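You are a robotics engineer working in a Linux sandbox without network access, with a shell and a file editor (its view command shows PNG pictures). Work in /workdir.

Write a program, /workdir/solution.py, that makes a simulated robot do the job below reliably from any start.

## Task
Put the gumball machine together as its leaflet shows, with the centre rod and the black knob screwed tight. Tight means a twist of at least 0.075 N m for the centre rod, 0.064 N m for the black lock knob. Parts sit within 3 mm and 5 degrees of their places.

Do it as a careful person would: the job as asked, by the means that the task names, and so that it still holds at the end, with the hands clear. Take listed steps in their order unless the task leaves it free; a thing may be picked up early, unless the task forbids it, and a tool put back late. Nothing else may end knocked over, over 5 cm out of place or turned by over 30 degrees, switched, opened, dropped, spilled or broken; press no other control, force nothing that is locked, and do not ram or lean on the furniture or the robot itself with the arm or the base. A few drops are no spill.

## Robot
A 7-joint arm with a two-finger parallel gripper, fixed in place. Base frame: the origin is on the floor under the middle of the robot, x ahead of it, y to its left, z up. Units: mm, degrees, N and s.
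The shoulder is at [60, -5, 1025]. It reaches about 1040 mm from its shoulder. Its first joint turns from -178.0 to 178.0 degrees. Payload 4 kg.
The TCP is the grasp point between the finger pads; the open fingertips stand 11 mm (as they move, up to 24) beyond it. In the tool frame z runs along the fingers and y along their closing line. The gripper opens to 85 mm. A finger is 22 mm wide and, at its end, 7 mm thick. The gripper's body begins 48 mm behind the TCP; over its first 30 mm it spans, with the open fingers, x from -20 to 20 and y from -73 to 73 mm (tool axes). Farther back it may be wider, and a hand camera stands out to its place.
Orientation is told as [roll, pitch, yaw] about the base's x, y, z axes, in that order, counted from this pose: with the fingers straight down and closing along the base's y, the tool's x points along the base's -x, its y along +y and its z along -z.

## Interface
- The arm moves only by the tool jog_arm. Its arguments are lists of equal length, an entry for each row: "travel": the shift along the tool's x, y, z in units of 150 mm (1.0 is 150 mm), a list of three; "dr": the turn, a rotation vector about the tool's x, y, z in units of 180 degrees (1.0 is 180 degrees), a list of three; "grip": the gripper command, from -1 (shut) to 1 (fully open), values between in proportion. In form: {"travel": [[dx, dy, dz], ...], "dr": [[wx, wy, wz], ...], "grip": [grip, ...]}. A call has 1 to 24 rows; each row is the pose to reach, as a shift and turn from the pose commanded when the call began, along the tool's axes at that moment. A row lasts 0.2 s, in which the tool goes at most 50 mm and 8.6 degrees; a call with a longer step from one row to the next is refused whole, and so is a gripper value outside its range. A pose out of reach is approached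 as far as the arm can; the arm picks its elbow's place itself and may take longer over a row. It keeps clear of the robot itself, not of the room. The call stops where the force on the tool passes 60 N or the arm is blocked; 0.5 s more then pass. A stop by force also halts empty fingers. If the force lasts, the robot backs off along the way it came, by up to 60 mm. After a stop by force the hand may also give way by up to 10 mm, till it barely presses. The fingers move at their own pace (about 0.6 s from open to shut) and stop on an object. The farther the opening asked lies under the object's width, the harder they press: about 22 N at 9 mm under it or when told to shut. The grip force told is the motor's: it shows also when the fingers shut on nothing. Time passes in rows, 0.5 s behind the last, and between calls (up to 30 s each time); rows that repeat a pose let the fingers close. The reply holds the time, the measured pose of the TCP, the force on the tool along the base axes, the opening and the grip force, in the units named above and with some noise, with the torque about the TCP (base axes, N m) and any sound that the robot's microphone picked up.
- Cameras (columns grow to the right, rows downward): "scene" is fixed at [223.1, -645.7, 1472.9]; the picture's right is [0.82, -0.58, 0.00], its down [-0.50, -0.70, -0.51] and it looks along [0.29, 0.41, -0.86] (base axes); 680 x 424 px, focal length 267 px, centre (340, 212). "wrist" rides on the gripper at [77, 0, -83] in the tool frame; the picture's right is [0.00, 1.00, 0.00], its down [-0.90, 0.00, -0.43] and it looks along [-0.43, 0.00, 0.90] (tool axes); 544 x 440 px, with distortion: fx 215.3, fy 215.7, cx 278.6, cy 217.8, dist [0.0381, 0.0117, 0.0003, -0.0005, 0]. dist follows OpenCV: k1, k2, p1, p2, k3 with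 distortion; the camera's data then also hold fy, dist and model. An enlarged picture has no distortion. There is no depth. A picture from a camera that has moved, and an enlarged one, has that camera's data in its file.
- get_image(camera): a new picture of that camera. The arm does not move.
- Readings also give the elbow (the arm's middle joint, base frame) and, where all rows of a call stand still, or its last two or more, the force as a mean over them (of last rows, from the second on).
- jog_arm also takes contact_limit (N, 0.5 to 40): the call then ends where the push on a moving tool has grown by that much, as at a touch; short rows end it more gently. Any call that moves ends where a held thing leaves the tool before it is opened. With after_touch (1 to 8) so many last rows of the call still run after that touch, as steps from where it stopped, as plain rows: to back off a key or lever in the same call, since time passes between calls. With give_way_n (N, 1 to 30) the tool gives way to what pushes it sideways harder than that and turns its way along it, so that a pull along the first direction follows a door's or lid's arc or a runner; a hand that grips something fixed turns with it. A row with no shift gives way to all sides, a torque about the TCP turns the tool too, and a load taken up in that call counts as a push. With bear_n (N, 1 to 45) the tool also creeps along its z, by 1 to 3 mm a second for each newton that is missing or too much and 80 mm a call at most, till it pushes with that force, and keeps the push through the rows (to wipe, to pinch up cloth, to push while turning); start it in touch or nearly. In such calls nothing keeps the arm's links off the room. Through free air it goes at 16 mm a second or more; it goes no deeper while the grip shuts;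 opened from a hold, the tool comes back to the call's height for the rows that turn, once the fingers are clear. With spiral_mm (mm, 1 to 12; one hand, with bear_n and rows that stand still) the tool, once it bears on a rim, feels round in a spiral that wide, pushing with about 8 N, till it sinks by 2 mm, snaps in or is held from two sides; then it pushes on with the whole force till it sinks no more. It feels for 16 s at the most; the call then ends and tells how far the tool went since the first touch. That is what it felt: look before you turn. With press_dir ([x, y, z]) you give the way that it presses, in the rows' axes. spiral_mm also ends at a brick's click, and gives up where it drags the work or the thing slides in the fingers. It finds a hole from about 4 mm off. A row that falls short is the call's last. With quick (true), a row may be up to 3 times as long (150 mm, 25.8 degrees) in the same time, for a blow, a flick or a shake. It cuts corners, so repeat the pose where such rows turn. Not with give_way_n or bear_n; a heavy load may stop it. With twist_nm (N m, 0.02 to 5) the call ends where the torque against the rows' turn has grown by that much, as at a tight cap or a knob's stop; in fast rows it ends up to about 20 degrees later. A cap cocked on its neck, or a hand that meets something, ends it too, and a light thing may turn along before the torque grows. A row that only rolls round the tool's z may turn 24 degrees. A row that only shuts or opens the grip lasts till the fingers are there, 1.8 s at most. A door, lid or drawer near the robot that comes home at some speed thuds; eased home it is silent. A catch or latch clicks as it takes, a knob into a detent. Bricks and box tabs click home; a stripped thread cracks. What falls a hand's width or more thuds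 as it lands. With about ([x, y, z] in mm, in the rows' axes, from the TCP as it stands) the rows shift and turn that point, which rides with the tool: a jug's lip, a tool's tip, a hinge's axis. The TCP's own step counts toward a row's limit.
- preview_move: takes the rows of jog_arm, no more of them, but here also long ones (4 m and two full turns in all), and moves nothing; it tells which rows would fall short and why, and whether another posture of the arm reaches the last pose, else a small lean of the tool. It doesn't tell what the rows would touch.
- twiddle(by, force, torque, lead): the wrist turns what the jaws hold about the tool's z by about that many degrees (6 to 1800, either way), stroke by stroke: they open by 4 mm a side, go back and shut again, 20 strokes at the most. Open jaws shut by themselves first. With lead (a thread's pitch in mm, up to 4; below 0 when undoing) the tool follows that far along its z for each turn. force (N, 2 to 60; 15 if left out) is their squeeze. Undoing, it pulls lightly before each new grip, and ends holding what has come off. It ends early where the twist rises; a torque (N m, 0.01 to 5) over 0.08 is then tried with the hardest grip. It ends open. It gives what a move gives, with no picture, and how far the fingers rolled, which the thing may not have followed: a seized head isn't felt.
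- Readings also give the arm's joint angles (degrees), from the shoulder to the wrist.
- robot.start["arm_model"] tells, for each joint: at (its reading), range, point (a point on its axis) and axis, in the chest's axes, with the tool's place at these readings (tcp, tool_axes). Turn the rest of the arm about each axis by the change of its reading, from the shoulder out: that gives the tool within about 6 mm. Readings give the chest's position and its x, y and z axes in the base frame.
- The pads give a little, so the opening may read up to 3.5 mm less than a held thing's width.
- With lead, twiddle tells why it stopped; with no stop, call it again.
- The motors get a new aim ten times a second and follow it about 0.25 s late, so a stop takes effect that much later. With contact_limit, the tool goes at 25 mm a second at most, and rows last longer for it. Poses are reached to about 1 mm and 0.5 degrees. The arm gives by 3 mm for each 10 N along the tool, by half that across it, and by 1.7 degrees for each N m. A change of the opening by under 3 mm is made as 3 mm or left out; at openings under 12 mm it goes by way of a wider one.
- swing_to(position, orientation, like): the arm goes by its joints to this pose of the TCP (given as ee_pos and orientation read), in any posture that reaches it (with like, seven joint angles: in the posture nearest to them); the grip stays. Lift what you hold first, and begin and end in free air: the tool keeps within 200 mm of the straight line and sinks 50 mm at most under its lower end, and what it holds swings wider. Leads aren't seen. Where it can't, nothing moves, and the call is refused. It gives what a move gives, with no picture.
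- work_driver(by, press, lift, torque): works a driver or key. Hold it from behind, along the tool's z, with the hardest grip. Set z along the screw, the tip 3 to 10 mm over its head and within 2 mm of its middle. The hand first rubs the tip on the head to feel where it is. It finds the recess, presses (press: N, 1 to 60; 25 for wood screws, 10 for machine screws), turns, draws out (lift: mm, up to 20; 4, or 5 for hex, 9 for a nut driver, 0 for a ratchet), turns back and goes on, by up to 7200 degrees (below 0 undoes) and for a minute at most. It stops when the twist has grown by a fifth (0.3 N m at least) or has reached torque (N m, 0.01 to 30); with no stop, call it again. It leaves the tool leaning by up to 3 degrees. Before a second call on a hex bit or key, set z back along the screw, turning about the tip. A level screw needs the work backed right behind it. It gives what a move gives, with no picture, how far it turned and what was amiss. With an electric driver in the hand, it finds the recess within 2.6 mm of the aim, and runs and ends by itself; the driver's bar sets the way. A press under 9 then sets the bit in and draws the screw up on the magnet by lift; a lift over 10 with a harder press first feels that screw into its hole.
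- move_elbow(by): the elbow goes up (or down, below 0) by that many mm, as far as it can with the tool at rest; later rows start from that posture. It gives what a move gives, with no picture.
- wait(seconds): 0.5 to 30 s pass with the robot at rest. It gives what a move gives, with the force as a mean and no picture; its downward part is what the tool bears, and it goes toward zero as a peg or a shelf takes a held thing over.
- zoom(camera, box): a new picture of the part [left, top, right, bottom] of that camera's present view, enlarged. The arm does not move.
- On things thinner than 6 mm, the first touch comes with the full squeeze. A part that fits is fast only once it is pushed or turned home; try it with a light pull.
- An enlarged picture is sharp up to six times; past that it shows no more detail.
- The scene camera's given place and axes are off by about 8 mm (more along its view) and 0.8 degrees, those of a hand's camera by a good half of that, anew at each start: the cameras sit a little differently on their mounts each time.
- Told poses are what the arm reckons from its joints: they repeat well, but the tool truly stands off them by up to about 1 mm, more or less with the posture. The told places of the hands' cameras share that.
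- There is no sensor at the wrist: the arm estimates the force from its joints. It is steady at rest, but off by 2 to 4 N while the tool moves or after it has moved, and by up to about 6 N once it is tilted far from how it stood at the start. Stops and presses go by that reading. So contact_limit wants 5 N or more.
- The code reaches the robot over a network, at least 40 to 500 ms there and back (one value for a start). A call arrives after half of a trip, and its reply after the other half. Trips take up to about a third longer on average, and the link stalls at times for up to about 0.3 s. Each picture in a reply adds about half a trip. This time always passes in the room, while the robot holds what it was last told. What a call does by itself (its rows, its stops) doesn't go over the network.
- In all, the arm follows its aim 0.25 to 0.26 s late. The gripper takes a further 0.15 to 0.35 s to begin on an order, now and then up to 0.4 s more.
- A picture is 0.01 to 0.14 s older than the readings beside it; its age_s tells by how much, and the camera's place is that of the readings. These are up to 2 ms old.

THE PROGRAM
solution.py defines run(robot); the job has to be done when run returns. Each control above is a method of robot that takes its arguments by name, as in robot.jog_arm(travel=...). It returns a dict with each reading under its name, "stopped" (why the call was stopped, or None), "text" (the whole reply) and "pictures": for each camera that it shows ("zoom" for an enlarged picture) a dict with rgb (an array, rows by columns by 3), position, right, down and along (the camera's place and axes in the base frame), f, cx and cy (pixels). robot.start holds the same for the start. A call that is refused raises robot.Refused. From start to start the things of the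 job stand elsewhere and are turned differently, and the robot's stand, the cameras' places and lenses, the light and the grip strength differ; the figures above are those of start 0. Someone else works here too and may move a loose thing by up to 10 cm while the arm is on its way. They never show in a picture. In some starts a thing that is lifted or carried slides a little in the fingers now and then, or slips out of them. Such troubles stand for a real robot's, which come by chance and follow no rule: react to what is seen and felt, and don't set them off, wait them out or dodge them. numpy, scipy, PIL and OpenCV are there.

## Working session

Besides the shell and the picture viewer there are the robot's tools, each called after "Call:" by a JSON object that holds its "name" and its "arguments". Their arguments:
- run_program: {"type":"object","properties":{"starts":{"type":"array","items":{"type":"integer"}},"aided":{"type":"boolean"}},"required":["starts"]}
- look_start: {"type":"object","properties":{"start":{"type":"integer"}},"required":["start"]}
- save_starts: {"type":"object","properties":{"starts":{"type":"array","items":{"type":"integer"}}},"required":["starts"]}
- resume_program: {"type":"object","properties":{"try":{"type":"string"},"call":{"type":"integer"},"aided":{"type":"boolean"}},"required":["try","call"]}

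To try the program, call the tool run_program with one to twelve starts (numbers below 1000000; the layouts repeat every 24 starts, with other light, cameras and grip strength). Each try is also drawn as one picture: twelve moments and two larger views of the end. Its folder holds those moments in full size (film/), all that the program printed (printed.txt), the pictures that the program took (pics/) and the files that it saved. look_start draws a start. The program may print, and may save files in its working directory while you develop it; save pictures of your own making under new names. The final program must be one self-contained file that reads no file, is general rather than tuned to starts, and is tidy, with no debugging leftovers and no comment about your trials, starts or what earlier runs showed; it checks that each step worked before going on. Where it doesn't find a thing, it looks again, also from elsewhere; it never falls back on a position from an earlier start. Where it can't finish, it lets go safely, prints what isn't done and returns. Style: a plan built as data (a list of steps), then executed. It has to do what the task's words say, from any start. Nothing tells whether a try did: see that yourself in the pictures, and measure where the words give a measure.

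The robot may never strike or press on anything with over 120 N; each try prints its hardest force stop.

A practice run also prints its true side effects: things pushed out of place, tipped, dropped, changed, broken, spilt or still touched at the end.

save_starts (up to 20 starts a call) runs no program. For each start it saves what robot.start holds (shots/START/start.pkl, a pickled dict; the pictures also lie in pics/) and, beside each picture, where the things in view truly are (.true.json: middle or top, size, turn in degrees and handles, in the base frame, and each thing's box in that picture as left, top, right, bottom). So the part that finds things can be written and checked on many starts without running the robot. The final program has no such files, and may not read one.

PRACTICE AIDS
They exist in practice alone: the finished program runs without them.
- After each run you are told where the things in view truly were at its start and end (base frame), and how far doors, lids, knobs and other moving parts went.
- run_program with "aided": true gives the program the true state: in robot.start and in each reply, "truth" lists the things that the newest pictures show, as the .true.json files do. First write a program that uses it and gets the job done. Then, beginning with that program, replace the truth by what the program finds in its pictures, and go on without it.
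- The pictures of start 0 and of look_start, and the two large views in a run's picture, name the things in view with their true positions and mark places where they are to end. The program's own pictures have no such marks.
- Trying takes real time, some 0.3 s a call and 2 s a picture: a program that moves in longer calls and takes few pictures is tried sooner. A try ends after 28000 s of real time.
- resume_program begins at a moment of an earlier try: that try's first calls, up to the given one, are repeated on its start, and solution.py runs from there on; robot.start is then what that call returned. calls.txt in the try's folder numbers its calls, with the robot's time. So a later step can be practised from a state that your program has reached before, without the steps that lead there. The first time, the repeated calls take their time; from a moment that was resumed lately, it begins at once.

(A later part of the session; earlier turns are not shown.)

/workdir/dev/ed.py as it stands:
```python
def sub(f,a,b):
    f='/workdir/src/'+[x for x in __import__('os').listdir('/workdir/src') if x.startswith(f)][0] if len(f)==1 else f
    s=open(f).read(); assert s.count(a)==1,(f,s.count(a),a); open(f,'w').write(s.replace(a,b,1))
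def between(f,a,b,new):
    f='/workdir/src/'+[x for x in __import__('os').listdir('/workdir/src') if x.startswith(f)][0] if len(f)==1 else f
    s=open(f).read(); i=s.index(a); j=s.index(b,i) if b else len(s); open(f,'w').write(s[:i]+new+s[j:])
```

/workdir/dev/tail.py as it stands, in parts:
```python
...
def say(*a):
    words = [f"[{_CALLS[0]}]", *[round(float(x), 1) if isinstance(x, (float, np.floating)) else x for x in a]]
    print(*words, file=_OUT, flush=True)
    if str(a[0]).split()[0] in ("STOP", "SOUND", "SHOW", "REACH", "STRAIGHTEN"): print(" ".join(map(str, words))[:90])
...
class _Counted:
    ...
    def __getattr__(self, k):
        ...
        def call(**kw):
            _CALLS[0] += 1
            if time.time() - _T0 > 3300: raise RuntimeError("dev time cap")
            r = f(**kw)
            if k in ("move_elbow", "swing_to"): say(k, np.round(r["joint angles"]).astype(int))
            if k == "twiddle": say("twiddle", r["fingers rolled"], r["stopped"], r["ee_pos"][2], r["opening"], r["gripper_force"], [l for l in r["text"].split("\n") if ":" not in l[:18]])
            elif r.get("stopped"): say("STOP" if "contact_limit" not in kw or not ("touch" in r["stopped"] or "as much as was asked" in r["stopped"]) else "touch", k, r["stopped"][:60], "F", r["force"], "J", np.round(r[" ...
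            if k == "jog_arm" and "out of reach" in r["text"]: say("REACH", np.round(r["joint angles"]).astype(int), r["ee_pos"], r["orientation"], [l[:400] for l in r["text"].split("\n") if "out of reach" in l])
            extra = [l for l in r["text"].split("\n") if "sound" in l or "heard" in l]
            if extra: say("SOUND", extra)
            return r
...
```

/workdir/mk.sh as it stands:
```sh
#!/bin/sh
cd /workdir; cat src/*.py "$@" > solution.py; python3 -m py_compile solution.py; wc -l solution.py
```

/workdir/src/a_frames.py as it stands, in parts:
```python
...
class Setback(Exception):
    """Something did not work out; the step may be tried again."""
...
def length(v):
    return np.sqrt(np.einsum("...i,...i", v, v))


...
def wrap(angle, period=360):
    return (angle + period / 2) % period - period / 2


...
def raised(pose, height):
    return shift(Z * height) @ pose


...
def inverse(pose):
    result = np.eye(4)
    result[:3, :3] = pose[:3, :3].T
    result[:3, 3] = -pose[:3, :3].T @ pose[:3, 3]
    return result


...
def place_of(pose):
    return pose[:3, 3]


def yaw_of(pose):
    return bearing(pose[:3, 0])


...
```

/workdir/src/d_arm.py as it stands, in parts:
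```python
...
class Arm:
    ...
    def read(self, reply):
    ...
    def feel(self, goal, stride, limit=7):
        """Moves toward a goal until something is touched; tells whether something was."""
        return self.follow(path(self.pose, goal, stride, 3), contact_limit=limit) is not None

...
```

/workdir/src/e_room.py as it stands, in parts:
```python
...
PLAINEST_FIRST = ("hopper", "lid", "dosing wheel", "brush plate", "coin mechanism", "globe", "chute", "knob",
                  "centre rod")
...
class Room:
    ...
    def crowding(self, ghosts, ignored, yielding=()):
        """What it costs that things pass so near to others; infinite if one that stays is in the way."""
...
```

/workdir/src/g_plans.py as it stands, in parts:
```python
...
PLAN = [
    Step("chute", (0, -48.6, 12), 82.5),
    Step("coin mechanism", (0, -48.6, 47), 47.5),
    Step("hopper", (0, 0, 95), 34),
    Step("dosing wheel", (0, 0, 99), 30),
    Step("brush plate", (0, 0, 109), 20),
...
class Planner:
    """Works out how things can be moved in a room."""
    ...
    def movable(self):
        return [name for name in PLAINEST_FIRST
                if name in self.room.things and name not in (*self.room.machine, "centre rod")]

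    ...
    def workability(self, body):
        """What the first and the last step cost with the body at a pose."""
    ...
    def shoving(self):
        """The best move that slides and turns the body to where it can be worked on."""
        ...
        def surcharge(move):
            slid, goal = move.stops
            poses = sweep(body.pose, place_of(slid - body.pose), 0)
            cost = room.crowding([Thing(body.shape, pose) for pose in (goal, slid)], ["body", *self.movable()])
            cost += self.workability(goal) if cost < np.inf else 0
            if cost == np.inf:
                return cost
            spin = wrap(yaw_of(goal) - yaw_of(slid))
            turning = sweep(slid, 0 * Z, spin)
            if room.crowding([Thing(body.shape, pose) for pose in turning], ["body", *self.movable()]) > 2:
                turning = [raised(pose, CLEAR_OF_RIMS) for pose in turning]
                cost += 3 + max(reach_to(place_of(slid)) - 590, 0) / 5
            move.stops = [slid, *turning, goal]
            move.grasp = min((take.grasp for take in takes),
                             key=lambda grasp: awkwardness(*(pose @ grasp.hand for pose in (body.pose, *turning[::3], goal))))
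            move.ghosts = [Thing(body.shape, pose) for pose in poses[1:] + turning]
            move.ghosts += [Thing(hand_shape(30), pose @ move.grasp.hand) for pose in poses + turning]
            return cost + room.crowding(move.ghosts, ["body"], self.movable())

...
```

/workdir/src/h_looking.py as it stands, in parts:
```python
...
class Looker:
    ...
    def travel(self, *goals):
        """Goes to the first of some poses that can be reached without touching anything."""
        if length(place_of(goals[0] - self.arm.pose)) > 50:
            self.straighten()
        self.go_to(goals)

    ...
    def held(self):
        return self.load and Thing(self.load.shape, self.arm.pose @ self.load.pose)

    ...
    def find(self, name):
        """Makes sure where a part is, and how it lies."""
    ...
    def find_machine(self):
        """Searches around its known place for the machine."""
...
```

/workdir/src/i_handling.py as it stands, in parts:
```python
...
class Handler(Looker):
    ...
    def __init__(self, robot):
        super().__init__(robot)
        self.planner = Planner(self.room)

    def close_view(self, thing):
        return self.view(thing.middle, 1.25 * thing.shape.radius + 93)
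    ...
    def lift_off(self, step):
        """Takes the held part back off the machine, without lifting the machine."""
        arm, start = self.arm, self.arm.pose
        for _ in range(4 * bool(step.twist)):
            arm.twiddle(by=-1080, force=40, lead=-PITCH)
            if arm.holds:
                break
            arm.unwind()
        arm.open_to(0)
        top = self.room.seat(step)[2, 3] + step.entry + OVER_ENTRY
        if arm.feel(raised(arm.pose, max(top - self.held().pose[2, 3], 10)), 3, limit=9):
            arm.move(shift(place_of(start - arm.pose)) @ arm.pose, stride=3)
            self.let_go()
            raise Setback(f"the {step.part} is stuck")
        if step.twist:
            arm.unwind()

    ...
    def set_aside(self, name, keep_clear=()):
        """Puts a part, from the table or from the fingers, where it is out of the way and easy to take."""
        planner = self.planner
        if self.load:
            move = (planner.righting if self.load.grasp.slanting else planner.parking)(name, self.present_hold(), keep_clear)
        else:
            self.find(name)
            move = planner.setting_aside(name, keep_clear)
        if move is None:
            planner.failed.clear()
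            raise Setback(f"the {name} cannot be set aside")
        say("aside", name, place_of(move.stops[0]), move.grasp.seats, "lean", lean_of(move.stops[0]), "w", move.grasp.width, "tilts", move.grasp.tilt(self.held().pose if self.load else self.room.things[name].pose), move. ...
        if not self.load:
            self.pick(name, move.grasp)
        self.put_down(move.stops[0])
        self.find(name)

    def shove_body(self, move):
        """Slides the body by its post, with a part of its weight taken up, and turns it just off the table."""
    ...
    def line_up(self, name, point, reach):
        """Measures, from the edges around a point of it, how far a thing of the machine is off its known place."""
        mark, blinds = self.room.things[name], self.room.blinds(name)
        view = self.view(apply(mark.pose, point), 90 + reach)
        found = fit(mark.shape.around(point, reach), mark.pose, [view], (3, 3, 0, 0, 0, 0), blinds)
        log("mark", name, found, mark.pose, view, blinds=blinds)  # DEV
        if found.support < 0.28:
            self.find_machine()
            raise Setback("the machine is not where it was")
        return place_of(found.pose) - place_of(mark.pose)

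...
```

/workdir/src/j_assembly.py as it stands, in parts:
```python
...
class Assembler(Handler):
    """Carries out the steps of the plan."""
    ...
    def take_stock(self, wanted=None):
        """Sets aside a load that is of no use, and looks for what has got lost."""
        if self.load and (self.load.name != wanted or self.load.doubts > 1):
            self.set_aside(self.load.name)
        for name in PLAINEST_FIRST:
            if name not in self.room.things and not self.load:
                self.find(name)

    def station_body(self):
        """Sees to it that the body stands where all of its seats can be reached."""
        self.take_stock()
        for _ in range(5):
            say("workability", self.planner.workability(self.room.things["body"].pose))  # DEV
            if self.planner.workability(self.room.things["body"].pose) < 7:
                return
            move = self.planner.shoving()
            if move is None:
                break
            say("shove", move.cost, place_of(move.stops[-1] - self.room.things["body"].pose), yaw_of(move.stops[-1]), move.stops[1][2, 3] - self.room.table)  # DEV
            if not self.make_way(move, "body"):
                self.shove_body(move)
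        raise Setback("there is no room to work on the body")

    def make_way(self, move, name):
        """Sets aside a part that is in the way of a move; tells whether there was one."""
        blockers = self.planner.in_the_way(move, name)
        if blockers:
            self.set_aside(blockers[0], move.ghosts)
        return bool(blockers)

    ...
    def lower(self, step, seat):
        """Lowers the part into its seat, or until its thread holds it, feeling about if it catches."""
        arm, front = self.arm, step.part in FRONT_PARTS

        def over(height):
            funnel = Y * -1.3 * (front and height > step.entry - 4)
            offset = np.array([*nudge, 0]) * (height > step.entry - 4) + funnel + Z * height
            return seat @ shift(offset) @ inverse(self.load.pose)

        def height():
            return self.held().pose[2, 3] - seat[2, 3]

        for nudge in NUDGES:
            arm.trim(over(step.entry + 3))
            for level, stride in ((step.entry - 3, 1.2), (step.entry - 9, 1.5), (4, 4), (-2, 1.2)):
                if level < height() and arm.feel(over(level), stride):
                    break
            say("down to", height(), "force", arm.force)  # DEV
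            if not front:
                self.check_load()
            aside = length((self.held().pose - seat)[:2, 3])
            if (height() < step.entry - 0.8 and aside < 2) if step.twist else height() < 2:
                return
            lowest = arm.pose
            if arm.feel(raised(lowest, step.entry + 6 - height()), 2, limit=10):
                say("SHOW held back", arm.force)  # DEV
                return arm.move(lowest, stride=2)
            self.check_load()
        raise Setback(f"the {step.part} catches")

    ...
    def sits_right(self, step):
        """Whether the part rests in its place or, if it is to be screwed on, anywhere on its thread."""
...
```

```bash
cd /workdir; cat > tmp/e.py <<'E'
exec(open('/workdir/dev/ed.py').read())
between('j',"    def station_body(self):","    def make_way",'''    def station_body(self):
        """Sees to it that the body stands where all of its seats can be reached."""
        self.take_stock()
        planner, body = self.planner, self.room.things["body"]
        say("workability", planner.workability(body.pose))  # DEV
        for _ in range(10 * (planner.workability(body.pose) > 7)):
            move = planner.shoving()
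            if move is None or planner.workability(body.pose) < planner.workability(move.stops[-1]) + 1:
                break
            say("shove", move.cost, place_of(move.stops[-1] - body.pose), yaw_of(move.stops[-1]), move.stops[1][2, 3] - self.room.table)  # DEV
            if not self.make_way(move, "body"):
                self.shove_body(move)
        if planner.workability(body.pose) == np.inf:
            raise Setback("there is no room to work on the body")

''')
sub('j',"""        if not self.load:
            self.find(step.part)
            if not self.sits_right(step):
""","""        if not self.load:
            if "hopper" not in self.room.machine:
                self.station_body()
            self.find(step.part)
            if not self.sits_right(step):
""")
sub('j',"""            aside = length((self.held().pose - seat)[:2, 3])
            if (height() < step.entry - 0.8 and aside < 2) if step.twist else height() < 2:
""","""            rest = inverse(seat) @ self.held().pose
            aside, spin = length(rest[:2, 3]), abs(wrap(yaw_of(rest), self.load.shape.period or 1))
            if (height() < step.entry - 0.8 and aside < 2) if step.twist else (height() < 2 and (front or spin < 2.5)):
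""")
sub('j',"if arm.feel(raised(lowest, step.entry + 6 - height()), 2, limit=10):","if arm.feel(raised(lowest, step.entry + 6 - height()), 2, limit=10) and arm.holds:")
sub('i',"10)), 3, limit=9):","10)), 3, limit=10) and arm.holds:")
sub('i',"""        if found.support < 0.28:
            self.find_machine()
            raise Setback("the machine is not where it was")
""","""        if found.support < 0.28 - 0.06 * self.misses:
            self.misses += 1
            self.find_machine()
            raise Setback("the machine was not seen where it was")
        self.misses = 0
""")
sub('i',"""        self.planner = Planner(self.room)
""","""        self.planner = Planner(self.room)
        self.misses = 0         # how often in a row the machine did not show clearly from over it
""")
s=open('/workdir/src/g_plans.py').read()
s=s.replace('["body", *self.movable()]','[*room.machine, *self.movable()]').replace('room.crowding(move.ghosts, ["body"], self.movable())','room.crowding(move.ghosts, room.machine, self.movable())')
s=s.replace('''        return [name for name in PLAINEST_FIRST
                if name in self.room.things''','''        return [name for name in PLAINEST_FIRST
                if name in self.room.things''')
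open('/workdir/src/g_plans.py','w').write(s)
E
python3 tmp/e.py; cat dev/drops.py; for r in 031_start16 031_start19 031_start0; do grep "state\|== \|SETB\|found\|DROP\|drop" runs/$r/log.txt | awk '/== centre/{f=1} f' | head -12 | cut -c1-100; done
```

```text
_approach, _dropped = Assembler.approach, set()
def _dropping(job, step):
    arm, room = job.arm, job.room
    rng = np.random.default_rng(int(abs(room.things["body"].pose[0, 3])) * 10 + PLAN.index(step))
    if step.part not in _dropped and (step.part in PINCHES or rng.uniform() < 0.3) and not job.load.grasp.slanting:
        _dropped.add(step.part)
        way = (place_of(room.things["body"].pose) - place_of(arm.pose)) * (1, 1, 0)
        far = min(rng.uniform(20, 110), length(way) - 120)
        job.travel(*[drawn_in(shift(unit(way) * far * s + Z * rng.uniform(40, 65)) @ arm.pose) for s in (1, .5, 0)])
        rows = [shift(unit(way) * 7 * k) @ arm.pose @ turn(Y * 4 * k) for k in (1, 2, 3, 4)]
        arm.grip = 2 * (arm.opening + 8) / 85.2 - 1
        arm.jog(arm.pose, rows)
        raise Setback(f"DROP {step.part}")
    _dropped.add(step.part)
    return _approach(job, step)
Assembler.approach = _dropping
[538] == centre rod
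[556] SETBACK DROP centre rod
[556] state recover
[557] state assemble
[557] == centre rod
[573] SHOW found centre rod [ 405.5 -443.1  751.7] lean 96.8
[581] SETBACK the centre rod cannot be set aside
[581] state recover
[581] state assemble
[581] == centre rod
[589] SETBACK the centre rod cannot be set aside
[589] state recover
[593] == centre rod
[608] SETBACK DROP centre rod
[608] state recover
[609] state assemble
[609] == centre rod
[626] SHOW found centre rod [ 463.7 -412.2  756.4] lean 100.5
[634] SETBACK the centre rod cannot be set aside
[634] state recover
[634] state assemble
[634] == centre rod
[642] SETBACK the centre rod cannot be set aside
[642] state recover
[1423] == centre rod
[1441] SETBACK DROP centre rod
[1441] state recover
[1442] state assemble
[1442] == centre rod
[1458] SHOW found centre rod [ 433.7 -426.4  747.3] lean 90.0
[1466] SETBACK the centre rod cannot be set aside
[1466] state recover
[1466] state assemble
[1466] == centre rod
[1474] SETBACK the centre rod cannot be set aside
[1474] state recover
```

```bash
cd /workdir; for r in runs/0[12]*_start* runs/032_* runs/036_*; do [ -f $r/log.txt ] && case $r in *028_*|*029_*) ;; *) awk -v r=${r#runs/} '/== /{p=$3} /held thing left/{printf "%s:%s ", r, p}' $r/log.txt;; esac; done; echo; for r in runs/02[5-7]_* runs/032_* runs/036_*; do grep -c "== centre" $r/log.txt; done | grep -vc "^0"
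```

```text
025_start4:globe 025_start4:globe 027_start13:dosing 027_start13:dosing 027_start14:brush 027_start14:brush 027_start15:chute 027_start15:chute 032_start32:chute 032_start32:chute 032_start32:brush 032_start32:brush 032_start33:centre 032_start43:chute 032_start43:chute 036_start26:hopper 036_start26:hopper 036_start27:globe 036_start27:globe 036_start31:dosing 036_start31:globe 036_start31:globe 036_start31:lid 036_start31:lid 
32
```

```bash
cd /workdir; cat > dev/drops.py <<'E'
DROPPED = ("centre rod", "knob")
_approach, _dropped = Assembler.approach, set()
def _dropping(job, step):
    arm, room = job.arm, job.room
    rng = np.random.default_rng(int(abs(arm.mount[0, 3]) * 1000) + PLAN.index(step))
    if step.part not in _dropped and step.part in DROPPED:
        _dropped.add(step.part)
        real = arm.robot.jog_arm
        def once(travel, dr, grip, **kw):
            del arm.robot.jog_arm
            k = min(int(rng.integers(2, 7)), len(grip) - 1)
            real_rows = min(k + 4, len(grip))
            arm.read(real(travel=travel[:real_rows], dr=dr[:real_rows], grip=[g if i < k - 2 else 2 * (arm.opening + 10) / 85.2 - 1 for i, g in enumerate(grip[:real_rows])], **kw))
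            raise Setback(f"DROP {step.part}")
        arm.robot.jog_arm = once
    return _approach(job, step)
Assembler.approach = _dropping
E
sed -i 's/_T0 > 3300/_T0 > 4200/' dev/tail.py; ./mk.sh dev/tail.py dev/drops.py
```

```text
2270 solution.py
```

Call:
{"name": "run_program", "arguments": {"starts": [48,49,50,51,52,53,56,58,59,61,62,63]}}

```text
start 48: the program ran to its end; ended at 1834 s after 757 calls; force stops 0; side effects: none; picture: runs/038_start48/film.png
truly, at the start (base frame, mm): red machine body middle [435.0, -524.0, 804.0], turned -134.0 degrees; gumball chute middle [241.0, -520.0, 761.0], turned -135.0 degrees; coin mechanism middle [349.0, -456.0, 762.0], turned 84.0 degrees; red hopper middle [537.0, -261.0, 756.0], turned -136.0 degrees; white dosing wheel middle [271.0, -719.0, 755.0], turned -135.0 degrees; silver brush plate middle [182.0, -624.0, 751.0], turned -135.0 degrees; clear globe middle [655.0, -394.0, 796.0], turned 172.0 degrees; red globe lid middle [347.0, -612.0, 757.0], turned -62.0 degrees; centre rod middle [540.0, -429.0, 812.0], turned -136.0 degrees; black lock knob middle [439.0, -315.0, 753.0], turned 93.0 degrees; grey parts tray middle [272.0, -647.0, 748.0], turned -135.0 degrees; drawer lock key middle [-275.0, -520.0, 828.0], turned to 0.0 degrees (shut 0.0, open 90.0)
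truly, at the end (base frame, mm): red machine body middle [434.0, -523.0, 804.0], turned -135.0 degrees; gumball chute middle [392.0, -481.0, 769.0], turned -135.0 degrees; coin mechanism middle [392.0, -481.0, 810.0], turned -135.0 degrees; red hopper middle [437.0, -526.0, 847.0], turned -138.0 degrees; white dosing wheel middle [437.0, -526.0, 850.0], turned -138.0 degrees; silver brush plate middle [437.0, -525.0, 856.0], turned -138.0 degrees; clear globe middle [605.0, -368.0, 796.0], turned 171.0 degrees; red globe lid middle [347.0, -612.0, 757.0], turned -62.0 degrees; centre rod middle [196.0, -621.0, 752.0], turned 95.0 degrees; black lock knob middle [439.0, -315.0, 753.0], turned 93.0 degrees
truly, parts that move: drawer lock key turns from 0 (shut) to 90 (open) degrees: 0 at the start, 0 to 0 on the way, 0 at the end
[55] SHOW found globe [ 605.  -367.6  796.8] lean 0.0
[232] STOP jog_arm stopped in row 6: the held thing left the tool; the commande F [1.1, 1.
Setback: the arm stopped on its way (stopped in row 6: the held thing left the tool; the commanded pose is now the measured one).
[243] SHOW found brush plate [ 181.2 -624.4  751.7] lean 0.0
[294] SOUND ['heard: thud']
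Setback: DROP centre rod.
[305] SHOW found centre rod [ 539.5 -429.   810.9] lean 0.0
Setback: the centre rod catches.
Setback: the fingers did not get hold of the centre rod.
Setback: the centre rod was not found.
[610] SHOW found centre rod [ 439.9 -492.5  863.3] lean 90.4
[656] SHOW found centre rod [ 194.9 -617.2  752.4] lean 89.4
Setback: the machine was not seen where it was.
Setback: the machine was not seen where it was.
Setback: the machine was not seen where it was.
Setback: the machine was not seen where it was.
[756] SHOW found centre rod [ 197.  -622.3  752. ] lean 89.8
Not done: fit the centre rod; fit the globe; fit the lid; fit the knob.
FINISHED
real 3631 cpu 814 MB 260

start 49: the program ran to its end; ended at 2076 s after 682 calls; force stops 0; side effects: none; picture: runs/038_start49/film.png
truly, at the start (base frame, mm): red machine body middle [298.0, -568.0, 804.0], turned -142.0 degrees; gumball chute middle [86.0, -553.0, 761.0], turned 32.0 degrees; coin mechanism middle [156.0, -622.0, 767.0], turned -134.0 degrees; red hopper middle [366.0, -286.0, 756.0], turned 54.0 degrees; white dosing wheel middle [155.0, -801.0, 755.0], turned 42.0 degrees; silver brush plate middle [38.0, -669.0, 751.0], turned -134.0 degrees; clear globe middle [469.0, -431.0, 796.0], turned -140.0 degrees; red globe lid middle [230.0, -692.0, 757.0], turned -134.0 degrees; centre rod middle [379.0, -453.0, 812.0], turned -139.0 degrees; black lock knob middle [417.0, -515.0, 753.0], turned -80.0 degrees
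truly, at the end (base frame, mm): red machine body middle [256.0, -506.0, 804.0], turned -146.0 degrees; gumball chute middle [223.0, -457.0, 769.0], turned -146.0 degrees; coin mechanism middle [223.0, -456.0, 810.0], turned -146.0 degrees; red hopper middle [258.0, -508.0, 847.0], turned 28.0 degrees; white dosing wheel middle [258.0, -509.0, 850.0], turned 94.0 degrees; silver brush plate middle [258.0, -508.0, 856.0], turned -146.0 degrees; clear globe middle [469.0, -431.0, 796.0], turned -140.0 degrees; red globe lid middle [230.0, -692.0, 757.0], turned -134.0 degrees; centre rod middle [444.0, -502.0, 754.0], turned -146.0 degrees; black lock knob middle [416.0, -516.0, 753.0], turned -81.0 degrees; grey parts tray middle [413.0, -378.0, 749.0], turned -139.0 degrees; grey parts tray middle [129.0, -690.0, 748.0], turned -134.0 degrees; orange t-shirt middle [639.0, -225.0, 766.0], its own corners (two of the hem, then the upper outer ends) [[657.0, -218.0, 741.0], [591.0, -201.0, 741.0], [550.0, -191.0, 745.0], [737.0, -230.0, 741.0]], the middle of its top edge [557.0, -144.0, 741.0], 24% lying open
truly, parts that move: drawer lock key turns from 0 (shut) to 90 (open) degrees: 0 at the start, 0 to 0 on the way, 0 at the end; minus key slides from 0 (shut) to 3 (open) mm: -0 at the start, -0 to -0 on the way, -0 at the end
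Setback: the pictures of the body do not agree.
Setback: the fingers did not get hold of the chute.
[293] SOUND ['heard: thud']
Setback: DROP centre rod.
Setback: the centre rod was not found.
Setback: the centre rod was not found.
le "solution.py", line 2210, in call
    if time.time() - _T0 > 4200: raise RuntimeError("dev time cap")
                                 ^^^^^^^^^^^^^^^^^^^^^^^^^^^^^^^^^^
RuntimeError: dev time cap

real 4208 cpu 1084 MB 273

start 50: the program ran to its end; ended at 1434 s after 586 calls; force stops 0; side effects: none; picture: runs/038_start50/film.png
truly, at the start (base frame, mm): red machine body middle [376.0, -442.0, 804.0], turned -139.0 degrees; gumball chute middle [211.0, -476.0, 761.0], turned -137.0 degrees; coin mechanism middle [270.0, -538.0, 767.0], turned -137.0 degrees; red hopper middle [482.0, -206.0, 756.0], turned -133.0 degrees; white dosing wheel middle [235.0, -676.0, 755.0], turned -137.0 degrees; silver brush plate middle [149.0, -578.0, 751.0], turned -137.0 degrees; clear globe middle [611.0, -329.0, 796.0], turned -137.0 degrees; red globe lid middle [327.0, -584.0, 757.0], turned -34.0 degrees; centre rod middle [494.0, -374.0, 812.0], turned -133.0 degrees; black lock knob middle [369.0, -275.0, 753.0], turned 29.0 degrees; grey parts tray middle [520.0, -295.0, 749.0], turned -133.0 degrees; grey parts tray middle [238.0, -604.0, 748.0], turned -137.0 degrees
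truly, at the end (base frame, mm): red machine body middle [376.0, -442.0, 804.0], turned -139.0 degrees; gumball chute middle [336.0, -397.0, 769.0], turned -139.0 degrees; coin mechanism middle [336.0, -398.0, 810.0], turned -139.0 degrees; red hopper middle [377.0, -445.0, 847.0], turned -168.0 degrees; white dosing wheel middle [377.0, -445.0, 850.0], turned -138.0 degrees; silver brush plate middle [376.0, -445.0, 856.0], turned -139.0 degrees; clear globe middle [378.0, -445.0, 903.0], turned -157.0 degrees; red globe lid middle [377.0, -445.0, 962.0], turned -24.0 degrees; centre rod middle [378.0, -445.0, 923.0], turned -60.0 degrees; black lock knob middle [221.0, -558.0, 753.0], turned 16.0 degrees; grey parts tray middle [238.0, -604.0, 748.0], turned -137.0 degrees; drawer lock key middle [-310.0, -484.0, 828.0], turned to 0.0 degrees (shut 0.0, open 90.0)
truly, parts that move: drawer lock key turns from 0 (shut) to 90 (open) degrees: 0 at the start, 0 to 0 on the way, 0 at the end
[223] SOUND ['heard: thud']
Setback: DROP centre rod.
[253] SHOW found centre rod [ 411.7 -298.5  753.8] lean 87.2
Setback: the machine was not seen where it was.
Setback: the machine was not seen where it was.
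Setback: the machine was not seen where it was.
Setback: the machine was not seen where it was.
Setback: the machine was not seen where it was.
Setback: DROP knob.
[506] SHOW found knob [ 221.3 -557.7  749.7] lean 177.1
Setback: the knob cannot be set aside.
Setback: the knob cannot be set aside.
Setback: the knob cannot be set aside.
Setback: the knob cannot be set aside.
Setback: the knob cannot be set aside.
Setback: the knob cannot be set aside.
Setback: the knob cannot be set aside.
Setback: the knob cannot be set aside.
Setback: the knob cannot be set aside.
Setback: the knob cannot be set aside.
le "solution.py", line 2210, in call
    if time.time() - _T0 > 4200: raise RuntimeError("dev time cap")
                                 ^^^^^^^^^^^^^^^^^^^^^^^^^^^^^^^^^^
RuntimeError: dev time cap

real 4303 cpu 1246 MB 218

start 51: the program ran to its end; ended at 1188 s after 535 calls; force stops 0; side effects: none; picture: runs/038_start51/film.png
truly, at the start (base frame, mm): red machine body middle [458.0, -502.0, 804.0], turned -136.0 degrees; gumball chute middle [223.0, -508.0, 761.0], turned 32.0 degrees; coin mechanism middle [337.0, -617.0, 766.0], turned 48.0 degrees; red hopper middle [542.0, -252.0, 756.0], turned -135.0 degrees; white dosing wheel middle [263.0, -719.0, 755.0], turned -137.0 degrees; silver brush plate middle [177.0, -622.0, 751.0], turned -137.0 degrees; clear globe middle [666.0, -349.0, 796.0], turned 94.0 degrees; red globe lid middle [409.0, -680.0, 758.0], turned 84.0 degrees; centre rod middle [548.0, -421.0, 812.0], turned -135.0 degrees; black lock knob middle [523.0, -384.0, 753.0], turned 82.0 degrees; grey parts tray middle [576.0, -343.0, 749.0], turned -135.0 degrees
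truly, at the end (base frame, mm): red machine body middle [458.0, -502.0, 804.0], turned -136.0 degrees; gumball chute middle [416.0, -460.0, 769.0], turned -136.0 degrees; coin mechanism middle [416.0, -459.0, 810.0], turned -136.0 degrees; red hopper middle [460.0, -504.0, 847.0], turned -167.0 degrees; white dosing wheel middle [459.0, -504.0, 850.0], turned -136.0 degrees; silver brush plate middle [459.0, -505.0, 856.0], turned -136.0 degrees; clear globe middle [460.0, -503.0, 903.0], turned 69.0 degrees; red globe lid middle [459.0, -504.0, 962.0], turned 97.0 degrees; centre rod middle [460.0, -504.0, 923.0], turned -169.0 degrees; black lock knob middle [535.0, -385.0, 753.0], turned 74.0 degrees; grey parts tray middle [576.0, -343.0, 749.0], turned -135.0 degrees; grey parts tray middle [266.0, -647.0, 748.0], turned -137.0 degrees; orange t-shirt middle [816.0, -190.0, 766.0], its own corners (two of the hem, then the upper outer ends) [[833.0, -183.0, 741.0], [768.0, -166.0, 741.0], [727.0, -156.0, 745.0], [914.0, -195.0, 741.0]], the middle of its top edge [734.0, -109.0, 741.0], 24% lying open
truly, parts that move: drawer lock key turns from 0 (shut) to 90 (open) degrees: 0 at the start, 0 to 0 on the way, 0 at the end
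Setback: DROP centre rod.
[295] SHOW found centre rod [ 547.9 -420.7  811.5] lean 0.0
[345] STOP jog_arm stopped in row 6: the held thing left the tool; the commande F [0.9, 0.
Setback: the arm stopped on its way (stopped in row 6: the held thing left the tool; the commanded pose is now the measured one).
[356] SHOW found globe [ 647.3 -334.1  796.9] lean 0.0
Setback: DROP knob.
[453] SHOW found knob [ 534.6 -384.2  750.7] lean 177.6
Setback: the knob cannot be set aside.
Setback: the knob cannot be set aside.
Setback: the knob cannot be set aside.
Setback: the knob cannot be set aside.
Setback: the knob cannot be set aside.
Setback: the knob cannot be set aside.
Setback: the knob cannot be set aside.
Setback: the knob cannot be set aside.
Setback: the knob cannot be set aside.
Setback: the knob cannot be set aside.
le "solution.py", line 2210, in call
    if time.time() - _T0 > 4200: raise RuntimeError("dev time cap")
                                 ^^^^^^^^^^^^^^^^^^^^^^^^^^^^^^^^^^
RuntimeError: dev time cap

real 4302 cpu 1354 MB 209

start 52: the program ran to its end; ended at 1357 s after 512 calls; force stops 0; side effects: none; picture: runs/038_start52/film.png
truly, at the start (base frame, mm): red machine body middle [452.0, -517.0, 804.0], turned -143.0 degrees; gumball chute middle [250.0, -519.0, 761.0], turned -134.0 degrees; coin mechanism middle [355.0, -415.0, 762.0], turned 109.0 degrees; red hopper middle [550.0, -242.0, 756.0], turned 38.0 degrees; white dosing wheel middle [282.0, -718.0, 755.0], turned -134.0 degrees; silver brush plate middle [192.0, -624.0, 751.0], turned -134.0 degrees; clear globe middle [687.0, -361.0, 796.0], turned -40.0 degrees; red globe lid middle [384.0, -649.0, 757.0], turned -134.0 degrees; centre rod middle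 [548.0, -421.0, 812.0], turned -135.0 degrees; black lock knob middle [416.0, -313.0, 753.0], turned 118.0 degrees; grey parts tray middle [283.0, -646.0, 748.0], turned -134.0 degrees
truly, at the end (base frame, mm): red machine body middle [452.0, -517.0, 804.0], turned -143.0 degrees; gumball chute middle [417.0, -469.0, 769.0], turned -143.0 degrees; coin mechanism middle [416.0, -469.0, 810.0], turned -143.0 degrees; red hopper middle [454.0, -519.0, 847.0], turned 16.0 degrees; silver brush plate middle [454.0, -519.0, 856.0], turned -143.0 degrees; clear globe middle [454.0, -519.0, 903.0], turned -63.0 degrees; red globe lid middle [454.0, -520.0, 962.0], turned -127.0 degrees; black lock knob middle [503.0, -381.0, 753.0], turned 138.0 degrees; grey parts tray middle [576.0, -343.0, 749.0], turned -135.0 degrees; grey parts tray middle [283.0, -646.0, 748.0], turned -134.0 degrees; gumball machine leaflet middle [668.0, -706.0, 873.0], turned -141.0 degrees
truly, parts that move: drawer lock key turns from 0 (shut) to 90 (open) degrees: 0 at the start, 0 to 0 on the way, 0 at the end
Setback: the coin mechanism is not where it was.
[97] SHOW found coin mechanism [ 358.3 -349.   762. ] lean 7.0
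[251] SOUND ['heard: thud']
Setback: DROP centre rod.
[284] SHOW found centre rod [ 548.5 -420.9  809.8] lean 0.0
Setback: DROP knob.
[436] SHOW found knob [ 502.4 -380.7  749.9] lean 176.8
Setback: the knob cannot be set aside.
Setback: the knob cannot be set aside.
Setback: the knob cannot be set aside.
Setback: the knob cannot be set aside.
Setback: the knob cannot be set aside.
Setback: the knob cannot be set aside.
Setback: the knob cannot be set aside.
Setback: the knob cannot be set aside.
le "solution.py", line 2210, in call
    if time.time() - _T0 > 4200: raise RuntimeError("dev time cap")
                                 ^^^^^^^^^^^^^^^^^^^^^^^^^^^^^^^^^^
RuntimeError: dev time cap

real 4264 cpu 1213 MB 208

start 53: the program ran to its end; ended at 1721 s after 724 calls; force stops 0; side effects: none; picture: runs/038_start53/film.png
truly, at the start (base frame, mm): red machine body middle [372.0, -449.0, 804.0], turned -124.0 degrees; gumball chute middle [170.0, -449.0, 761.0], turned -135.0 degrees; coin mechanism middle [243.0, -387.0, 762.0], turned -17.0 degrees; red hopper middle [460.0, -163.0, 756.0], turned -138.0 degrees; white dosing wheel middle [205.0, -673.0, 755.0], turned -45.0 degrees; silver brush plate middle [144.0, -569.0, 751.0], turned -131.0 degrees; clear globe middle [561.0, -275.0, 796.0], turned -138.0 degrees; red globe lid middle [303.0, -581.0, 757.0], turned -135.0 degrees; centre rod middle [457.0, -332.0, 812.0], turned -138.0 degrees; black lock knob middle [413.0, -306.0, 753.0], turned -34.0 degrees; grey parts tray middle [202.0, -576.0, 748.0], turned -135.0 degrees
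truly, at the end (base frame, mm): red machine body middle [363.0, -420.0, 804.0], turned -123.0 degrees; gumball chute middle [313.0, -387.0, 769.0], turned -123.0 degrees; coin mechanism middle [313.0, -388.0, 810.0], turned -123.0 degrees; red hopper middle [366.0, -422.0, 847.0], turned -171.0 degrees; white dosing wheel middle [366.0, -422.0, 850.0], turned -3.0 degrees; silver brush plate middle [366.0, -422.0, 856.0], turned -123.0 degrees; clear globe middle [366.0, -422.0, 903.0], turned -156.0 degrees; red globe lid middle [366.0, -422.0, 962.0], turned -122.0 degrees; black lock knob middle [366.0, -422.0, 986.0], turned -105.0 degrees; grey parts tray middle [490.0, -256.0, 749.0], turned -138.0 degrees
truly, parts that move: drawer lock key turns from 0 (shut) to 90 (open) degrees: 0 at the start, 0 to 0 on the way, 0 at the end; minus key slides from 0 (shut) to 3 (open) mm: -0 at the start, -0 to -0 on the way, -0 at the end; void key slides from 0 (shut) to 3 (open) mm: -0 at the start, -0 to -0 on the way, -0 at the end
Setback: the pictures of the body do not agree.
Setback: the coin mechanism cannot be seated as it is held.
Setback: DROP centre rod.
[321] SHOW found centre rod [ 542.7 -346.9  752.8] lean 90.1
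[338] STOP jog_arm stopped in row 4: the held thing left the tool; the commande F [-2.3, 0
[338] SOUND ['heard: thud']
Setback: the arm stopped on its way (stopped in row 4: the held thing left the tool; the commanded pose is now the measured one).
[351] SHOW found centre rod [ 504.4 -343.2  753. ] lean 88.0
Setback: the fingers did not get hold of the centre rod.
Setback: the fingers did not get hold of the centre rod.
[439] SHOW found centre rod [ 138.4 -571.1  753.7] lean 89.2
Setback: the machine was not seen where it was.
Setback: the machine was not seen where it was.
Setback: the machine was not seen where it was.
Setback: the machine was not seen where it was.
Setback: the machine was not seen where it was.
[649] SOUND ['heard: thud']
Setback: DROP knob.
[660] SHOW found knob [ 413.2 -305.1  752.9] lean 0.0
The machine is put together.
FINISHED
real 3142 cpu 355 MB 214

start 56: the program ran to its end; ended at 1783 s after 747 calls; force stops 0; side effects: none; picture: runs/038_start56/film.png
truly, at the start (base frame, mm): red machine body middle [432.0, -576.0, 804.0], turned -118.0 degrees; gumball chute middle [284.0, -459.0, 757.0], turned -64.0 degrees; coin mechanism middle [266.0, -615.0, 767.0], turned -135.0 degrees; red hopper middle [517.0, -283.0, 756.0], turned -137.0 degrees; white dosing wheel middle [282.0, -792.0, 755.0], turned 115.0 degrees; silver brush plate middle [146.0, -660.0, 751.0], turned -135.0 degrees; clear globe middle [651.0, -393.0, 796.0], turned -95.0 degrees; red globe lid middle [338.0, -687.0, 757.0], turned -135.0 degrees; centre rod middle [518.0, -452.0, 812.0], turned -137.0 degrees; black lock knob middle [452.0, -383.0, 753.0], turned -137.0 degrees; grey parts tray middle [548.0, -375.0, 749.0],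 turned -137.0 degrees
truly, at the end (base frame, mm): red machine body middle [401.0, -524.0, 804.0], turned -120.0 degrees; gumball chute middle [349.0, -494.0, 769.0], turned -120.0 degrees; coin mechanism middle [349.0, -494.0, 810.0], turned -120.0 degrees; red hopper middle [404.0, -525.0, 847.0], turned -150.0 degrees; silver brush plate middle [404.0, -525.0, 856.0], turned -120.0 degrees; clear globe middle [404.0, -526.0, 903.0], turned -121.0 degrees; red globe lid middle [404.0, -525.0, 962.0], turned -120.0 degrees; black lock knob middle [464.0, -371.0, 753.0], turned -116.0 degrees; grey parts tray middle [562.0, -360.0, 749.0], turned -136.0 degrees; grey parts tray middle [237.0, -682.0, 748.0], turned -135.0 degrees; orange t-shirt middle [780.0, -225.0, 766.0], its own corners (two of the hem, then the upper outer ends) [[798.0, -218.0, 741.0], [733.0, -201.0, 741.0], [692.0, -191.0, 745.0], [878.0, -230.0, 741.0]], the middle of its top edge [698.0, -144.0, 741.0], 24% lying open
truly, parts that move: cash drawer slides from 0 (shut) to 270 (open) mm: 108 at the start, 108 to 108 on the way, 108 at the end
[179] STOP jog_arm stopped in row 7: the held thing left the tool; the commande F [-0.9, 0
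Setback: the arm stopped on its way (stopped in row 7: the held thing left the tool; the commanded pose is now the measured one).
[190] SHOW found dosing wheel [ 282.3 -790.1  754.8] lean 0.0
[273] SOUND ['heard: thud']
Setback: DROP centre rod.
[319] SHOW found centre rod [ 555.9 -416.8  806.6] lean 31.9
Setback: the centre rod is not where it was.
[427] SHOW found centre rod [ 420.2 -672.   751.6] lean 89.0
Setback: the fingers did not get hold of the centre rod.
Setback: the centre rod cannot be set aside.
Setback: the fingers did not get hold of the centre rod.
Setback: the centre rod cannot be set aside.
Setback: the fingers did not get hold of the centre rod.
Setback: the centre rod cannot be set aside.
[558] SHOW found centre rod [ 149.4 -660.9  751.4] lean 90.3
[613] SHOW found globe [ 663.2 -379.4  796.1] lean 0.0
[692] SHOW found knob [ 464.2 -371.1  751.9] lean 0.0
[704] SOUND ['heard: thud']
Setback: DROP knob.
[715] SHOW found knob [ 463.9 -370.1  749.3] lean 176.9
Setback: the knob cannot be set aside.
Setback: the knob cannot be set aside.
Setback: the knob cannot be set aside.
Setback: the knob cannot be set aside.
le "solution.py", line 2210, in call
    if time.time() - _T0 > 4200: raise RuntimeError("dev time cap")
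                                 ^^^^^^^^^^^^^^^^^^^^^^^^^^^^^^^^^^
RuntimeError: dev time cap

real 4291 cpu 1124 MB 223

start 58: the program ran to its end; ended at 533 s after 200 calls; force stops 0; side effects: none; picture: runs/038_start58/film.png
truly, at the start (base frame, mm): red machine body middle [378.0, -445.0, 804.0], turned -150.0 degrees; gumball chute middle [283.0, -341.0, 757.0], turned -81.0 degrees; coin mechanism middle [231.0, -509.0, 767.0], turned -135.0 degrees; red hopper middle [474.0, -179.0, 756.0], turned -133.0 degrees; white dosing wheel middle [200.0, -648.0, 755.0], turned -135.0 degrees; silver brush plate middle [111.0, -554.0, 751.0], turned -135.0 degrees; clear globe middle [584.0, -282.0, 796.0], turned -133.0 degrees; red globe lid middle [303.0, -581.0, 757.0], turned -135.0 degrees; centre rod middle [486.0, -347.0, 812.0], turned -133.0 degrees; black lock knob middle [402.0, -287.0, 753.0], turned -31.0 degrees; grey parts tray middle [202.0, -576.0, 748.0], turned -135.0 degrees; grey parts tray middle [511.0, -269.0, 749.0], turned -133.0 degrees
truly, at the end (base frame, mm): red machine body middle [378.0, -445.0, 804.0], turned -150.0 degrees; gumball chute middle [307.0, -360.0, 754.0], turned -88.0 degrees; coin mechanism middle [231.0, -509.0, 767.0], turned -135.0 degrees; red hopper middle [474.0, -179.0, 756.0], turned -133.0 degrees; white dosing wheel middle [200.0, -648.0, 755.0], turned -135.0 degrees; silver brush plate middle [111.0, -554.0, 751.0], turned -135.0 degrees; clear globe middle [584.0, -282.0, 796.0], turned -133.0 degrees; red globe lid middle [303.0, -581.0, 757.0], turned -135.0 degrees; centre rod middle [486.0, -347.0, 812.0], turned -133.0 degrees; black lock knob middle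 [402.0, -287.0, 753.0], turned -31.0 degrees; grey parts tray middle [202.0, -576.0, 748.0], turned -135.0 degrees
[63] STOP jog_arm stopped in row 5: the held thing left the tool; the commande F [-1.4, 1.
Setback: the arm stopped on its way (stopped in row 5: the held thing left the tool; the commanded pose is now the measured one).
[78] SHOW found chute [ 307.2 -360.1  754.3] lean 91.2
Setback: the chute cannot be set aside.
Setback: the chute cannot be set aside.
Setback: the chute cannot be set aside.
Setback: the chute cannot be set aside.
Setback: the chute cannot be set aside.
Setback: the chute cannot be set aside.
Setback: the chute cannot be set aside.
Setback: the chute cannot be set aside.
Setback: the chute cannot be set aside.
Setback: the chute cannot be set aside.
Setback: the chute cannot be set aside.
Not done: fit the chute; fit the coin mechanism; fit the hopper; fit the dosing wheel; fit the brush plate; fit the centre rod; fit the globe; fit the lid; fit the knob.
FINISHED
real 994 cpu 292 MB 208

start 59: the program ran to its end; ended at 2084 s after 408 calls; force stops 0; side effects: none; picture: runs/038_start59/film.png
truly, at the start (base frame, mm): red machine body middle [410.0, -492.0, 804.0], turned -132.0 degrees; gumball chute middle [317.0, -341.0, 757.0], turned 161.0 degrees; coin mechanism middle [253.0, -513.0, 766.0], turned -154.0 degrees; red hopper middle [511.0, -218.0, 756.0], turned -136.0 degrees; white dosing wheel middle [217.0, -668.0, 755.0], turned -42.0 degrees; silver brush plate middle [118.0, -581.0, 751.0], turned -122.0 degrees; clear globe middle [615.0, -326.0, 796.0], turned -136.0 degrees; red globe lid middle [325.0, -599.0, 757.0], turned 1.0 degrees; centre rod middle [514.0, -386.0, 812.0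], turned -136.0 degrees; black lock knob middle [482.0, -347.0, 753.0], turned -169.0 degrees; grey parts tray middle [543.0, -309.0, 749.0], turned -136.0 degrees; orange t-shirt middle [780.0, -155.0, 766.0], its own corners (two of the hem, then the upper outer ends) [[798.0, -148.0, 741.0], [733.0, -131.0, 741.0], [692.0, -120.0, 745.0], [878.0, -159.0, 741.0]], the middle of its top edge [698.0, -74.0, 741.0], 24% lying open
truly, at the end (base frame, mm): red machine body middle [409.0, -493.0, 804.0], turned -132.0 degrees; gumball chute middle [365.0, -453.0, 769.0], turned -132.0 degrees; coin mechanism middle [365.0, -452.0, 810.0], turned -132.0 degrees; red hopper middle [411.0, -495.0, 847.0], turned -163.0 degrees; white dosing wheel middle [411.0, -495.0, 850.0], turned -12.0 degrees; silver brush plate middle [411.0, -496.0, 856.0], turned -133.0 degrees; clear globe middle [615.0, -326.0, 796.0], turned -136.0 degrees; red globe lid middle [325.0, -599.0, 757.0], turned 1.0 degrees; centre rod middle [412.0, -495.0, 923.0], turned 14.0 degrees; black lock knob middle [483.0, -347.0, 753.0], turned -169.0 degrees; grey parts tray middle [237.0, -612.0, 748.0], turned -135.0 degrees; grey parts tray middle [543.0, -309.0, 749.0], turned -136.0 degrees; gumball machine leaflet middle [682.0, -617.0, 873.0], turned -139.0 degrees
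truly, parts that move: drawer lock key turns from 0 (shut) to 90 (open) degrees: 0 at the start, 0 to 0 on the way, 0 at the end
Setback: DROP centre rod.
[243] SHOW found centre rod [ 512.9 -386.7  811.3] lean 0.0
Setback: the centre rod is stuck.
Setback: the centre rod did not come tight in its place.
Setback: the centre rod did not come tight in its place.
Setback: the centre rod did not come tight in its place.
le "solution.py", line 2210, in call
    if time.time() - _T0 > 4200: raise RuntimeError("dev time cap")
                                 ^^^^^^^^^^^^^^^^^^^^^^^^^^^^^^^^^^
RuntimeError: dev time cap

real 4214 cpu 67 MB 207

start 61: the program ran to its end; ended at 1018 s after 437 calls; force stops 0; side effects: none; picture: runs/038_start61/film.png
truly, at the start (base frame, mm): red machine body middle [314.0, -525.0, 804.0], turned -141.0 degrees; gumball chute middle [237.0, -388.0, 757.0], turned 136.0 degrees; coin mechanism middle [160.0, -580.0, 767.0], turned -135.0 degrees; red hopper middle [403.0, -249.0, 756.0], turned -135.0 degrees; white dosing wheel middle [114.0, -720.0, 755.0], turned -53.0 degrees; silver brush plate middle [40.0, -624.0, 751.0], turned -135.0 degrees; clear globe middle [494.0, -364.0, 796.0], turned -143.0 degrees; red globe lid middle [277.0, -672.0, 758.0], turned 60.0 degrees; centre rod middle [410.0, -418.0, 812.0], turned -135.0 degrees; black lock knob middle [288.0, -298.0, 753.0], turned -72.0 degrees; grey parts tray middle [438.0, -340.0, 749.0], turned -135.0 degrees; grey parts tray middle [131.0, -647.0, 748.0], turned -135.0 degrees
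truly, at the end (base frame, mm): red machine body middle [314.0, -525.0, 804.0], turned -141.0 degrees; gumball chute middle [277.0, -478.0, 769.0], turned -141.0 degrees; coin mechanism middle [277.0, -478.0, 810.0], turned -141.0 degrees; red hopper middle [317.0, -527.0, 847.0], turned -157.0 degrees; white dosing wheel middle [315.0, -527.0, 850.0], turned -21.0 degrees; silver brush plate middle [316.0, -527.0, 856.0], turned -142.0 degrees; clear globe middle [316.0, -527.0, 903.0], turned -180.0 degrees; red globe lid middle [316.0, -527.0, 962.0], turned 68.0 degrees; black lock knob middle [316.0, -527.0, 986.0], turned -83.0 degrees; grey parts tray middle [438.0, -340.0, 749.0], turned -135.0 degrees
truly, parts that move: drawer lock key turns from 0 (shut) to 90 (open) degrees: 0 at the start, 0 to 0 on the way, 0 at the end
Setback: DROP centre rod.
[246] SHOW found centre rod [ 410.1 -417.8  811.4] lean 0.0
Setback: DROP knob.
[404] SHOW found knob [ 478.3 -402.9  752.9] lean 0.0
The machine is put together.
FINISHED
real 1779 cpu 83 MB 205

start 62: the program ran to its end; ended at 1337 s after 498 calls; force stops 0; side effects: none; picture: runs/038_start62/film.png
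truly, at the start (base frame, mm): red machine body middle [241.0, -458.0, 804.0], turned 41.0 degrees; gumball chute middle [231.0, -626.0, 761.0], turned -15.0 degrees; coin mechanism middle [143.0, -540.0, 766.0], turned -2.0 degrees; red hopper middle [415.0, -263.0, 756.0], turned -140.0 degrees; white dosing wheel middle [183.0, -714.0, 755.0], turned -147.0 degrees; silver brush plate middle [7.0, -607.0, 751.0], turned 19.0 degrees; clear globe middle [511.0, -378.0, 796.0], turned -140.0 degrees; red globe lid middle [382.0, -572.0, 753.0], turned -128.0 degrees; centre rod middle [406.0, -431.0, 812.0], turned -140.0 degrees; black lock knob middle [378.0, -390.0, 753.0], turned -126.0 degrees; grey parts tray middle [126.0, -632.0, 748.0], turned -134.0 degrees
truly, at the end (base frame, mm): red machine body middle [253.0, -453.0, 804.0], turned 161.0 degrees; red hopper middle [252.0, -456.0, 847.0], turned -174.0 degrees; white dosing wheel middle [251.0, -457.0, 850.0], turned -79.0 degrees; silver brush plate middle [252.0, -457.0, 856.0], turned 161.0 degrees; clear globe middle [253.0, -457.0, 903.0], turned -159.0 degrees; red globe lid middle [252.0, -457.0, 962.0], turned -133.0 degrees; black lock knob middle [252.0, -456.0, 986.0], turned -161.0 degrees; grey parts tray middle [441.0, -356.0, 749.0], turned -140.0 degrees
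truly, parts that move: drawer lock key turns from 0 (shut) to 90 (open) degrees: 0 at the start, 0 to 0 on the way, 0 at the end
[315] SOUND ['heard: thud']
Setback: DROP centre rod.
[326] SHOW found centre rod [ 405.3 -430.5  810.5] lean 0.0
[443] SOUND ['heard: thud']
Setback: DROP knob.
[454] SHOW found knob [ 377.6 -388.4  751.8] lean 4.0
The machine is put together.
FINISHED
real 2221 cpu 111 MB 204

start 63: the program ran to its end; ended at 1018 s after 433 calls; force stops 0; side effects: none; picture: runs/038_start63/film.png
truly, at the start (base frame, mm): red machine body middle [473.0, -470.0, 804.0], turned -133.0 degrees; gumball chute middle [370.0, -390.0, 757.0], turned -90.0 degrees; coin mechanism middle [294.0, -448.0, 766.0], turned -178.0 degrees; red hopper middle [579.0, -208.0, 756.0], turned -136.0 degrees; white dosing wheel middle [365.0, -713.0, 755.0], turned 14.0 degrees; silver brush plate middle [240.0, -593.0, 751.0], turned -134.0 degrees; clear globe middle [684.0, -315.0, 796.0], turned -136.0 degrees; red globe lid middle [405.0, -581.0, 757.0], turned 21.0 degrees; centre rod middle [583.0, -376.0, 812.0], turned -136.0 degrees; black lock knob middle [618.0, -418.0, 753.0], turned 44.0 degrees
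truly, at the end (base frame, mm): red machine body middle [473.0, -470.0, 804.0], turned -133.0 degrees; gumball chute middle [429.0, -430.0, 769.0], turned -133.0 degrees; coin mechanism middle [429.0, -430.0, 810.0], turned -133.0 degrees; red hopper middle [475.0, -473.0, 847.0], turned -165.0 degrees; white dosing wheel middle [476.0, -472.0, 850.0], turned -13.0 degrees; silver brush plate middle [476.0, -472.0, 856.0], turned -133.0 degrees; clear globe middle [475.0, -472.0, 903.0], turned -148.0 degrees; red globe lid middle [475.0, -472.0, 962.0], turned 23.0 degrees; centre rod middle [475.0, -472.0, 923.0], turned -141.0 degrees; black lock knob middle [475.0, -472.0, 986.0], turned -18.0 degrees
Setback: DROP centre rod.
[268] SHOW found centre rod [ 581.7 -377.1  811.9] lean 0.0
Setback: DROP knob.
[400] SHOW found knob [ 611.8 -413.1  752.4] lean 0.0
The machine is put together.
FINISHED
real 1776 cpu 83 MB 206
```

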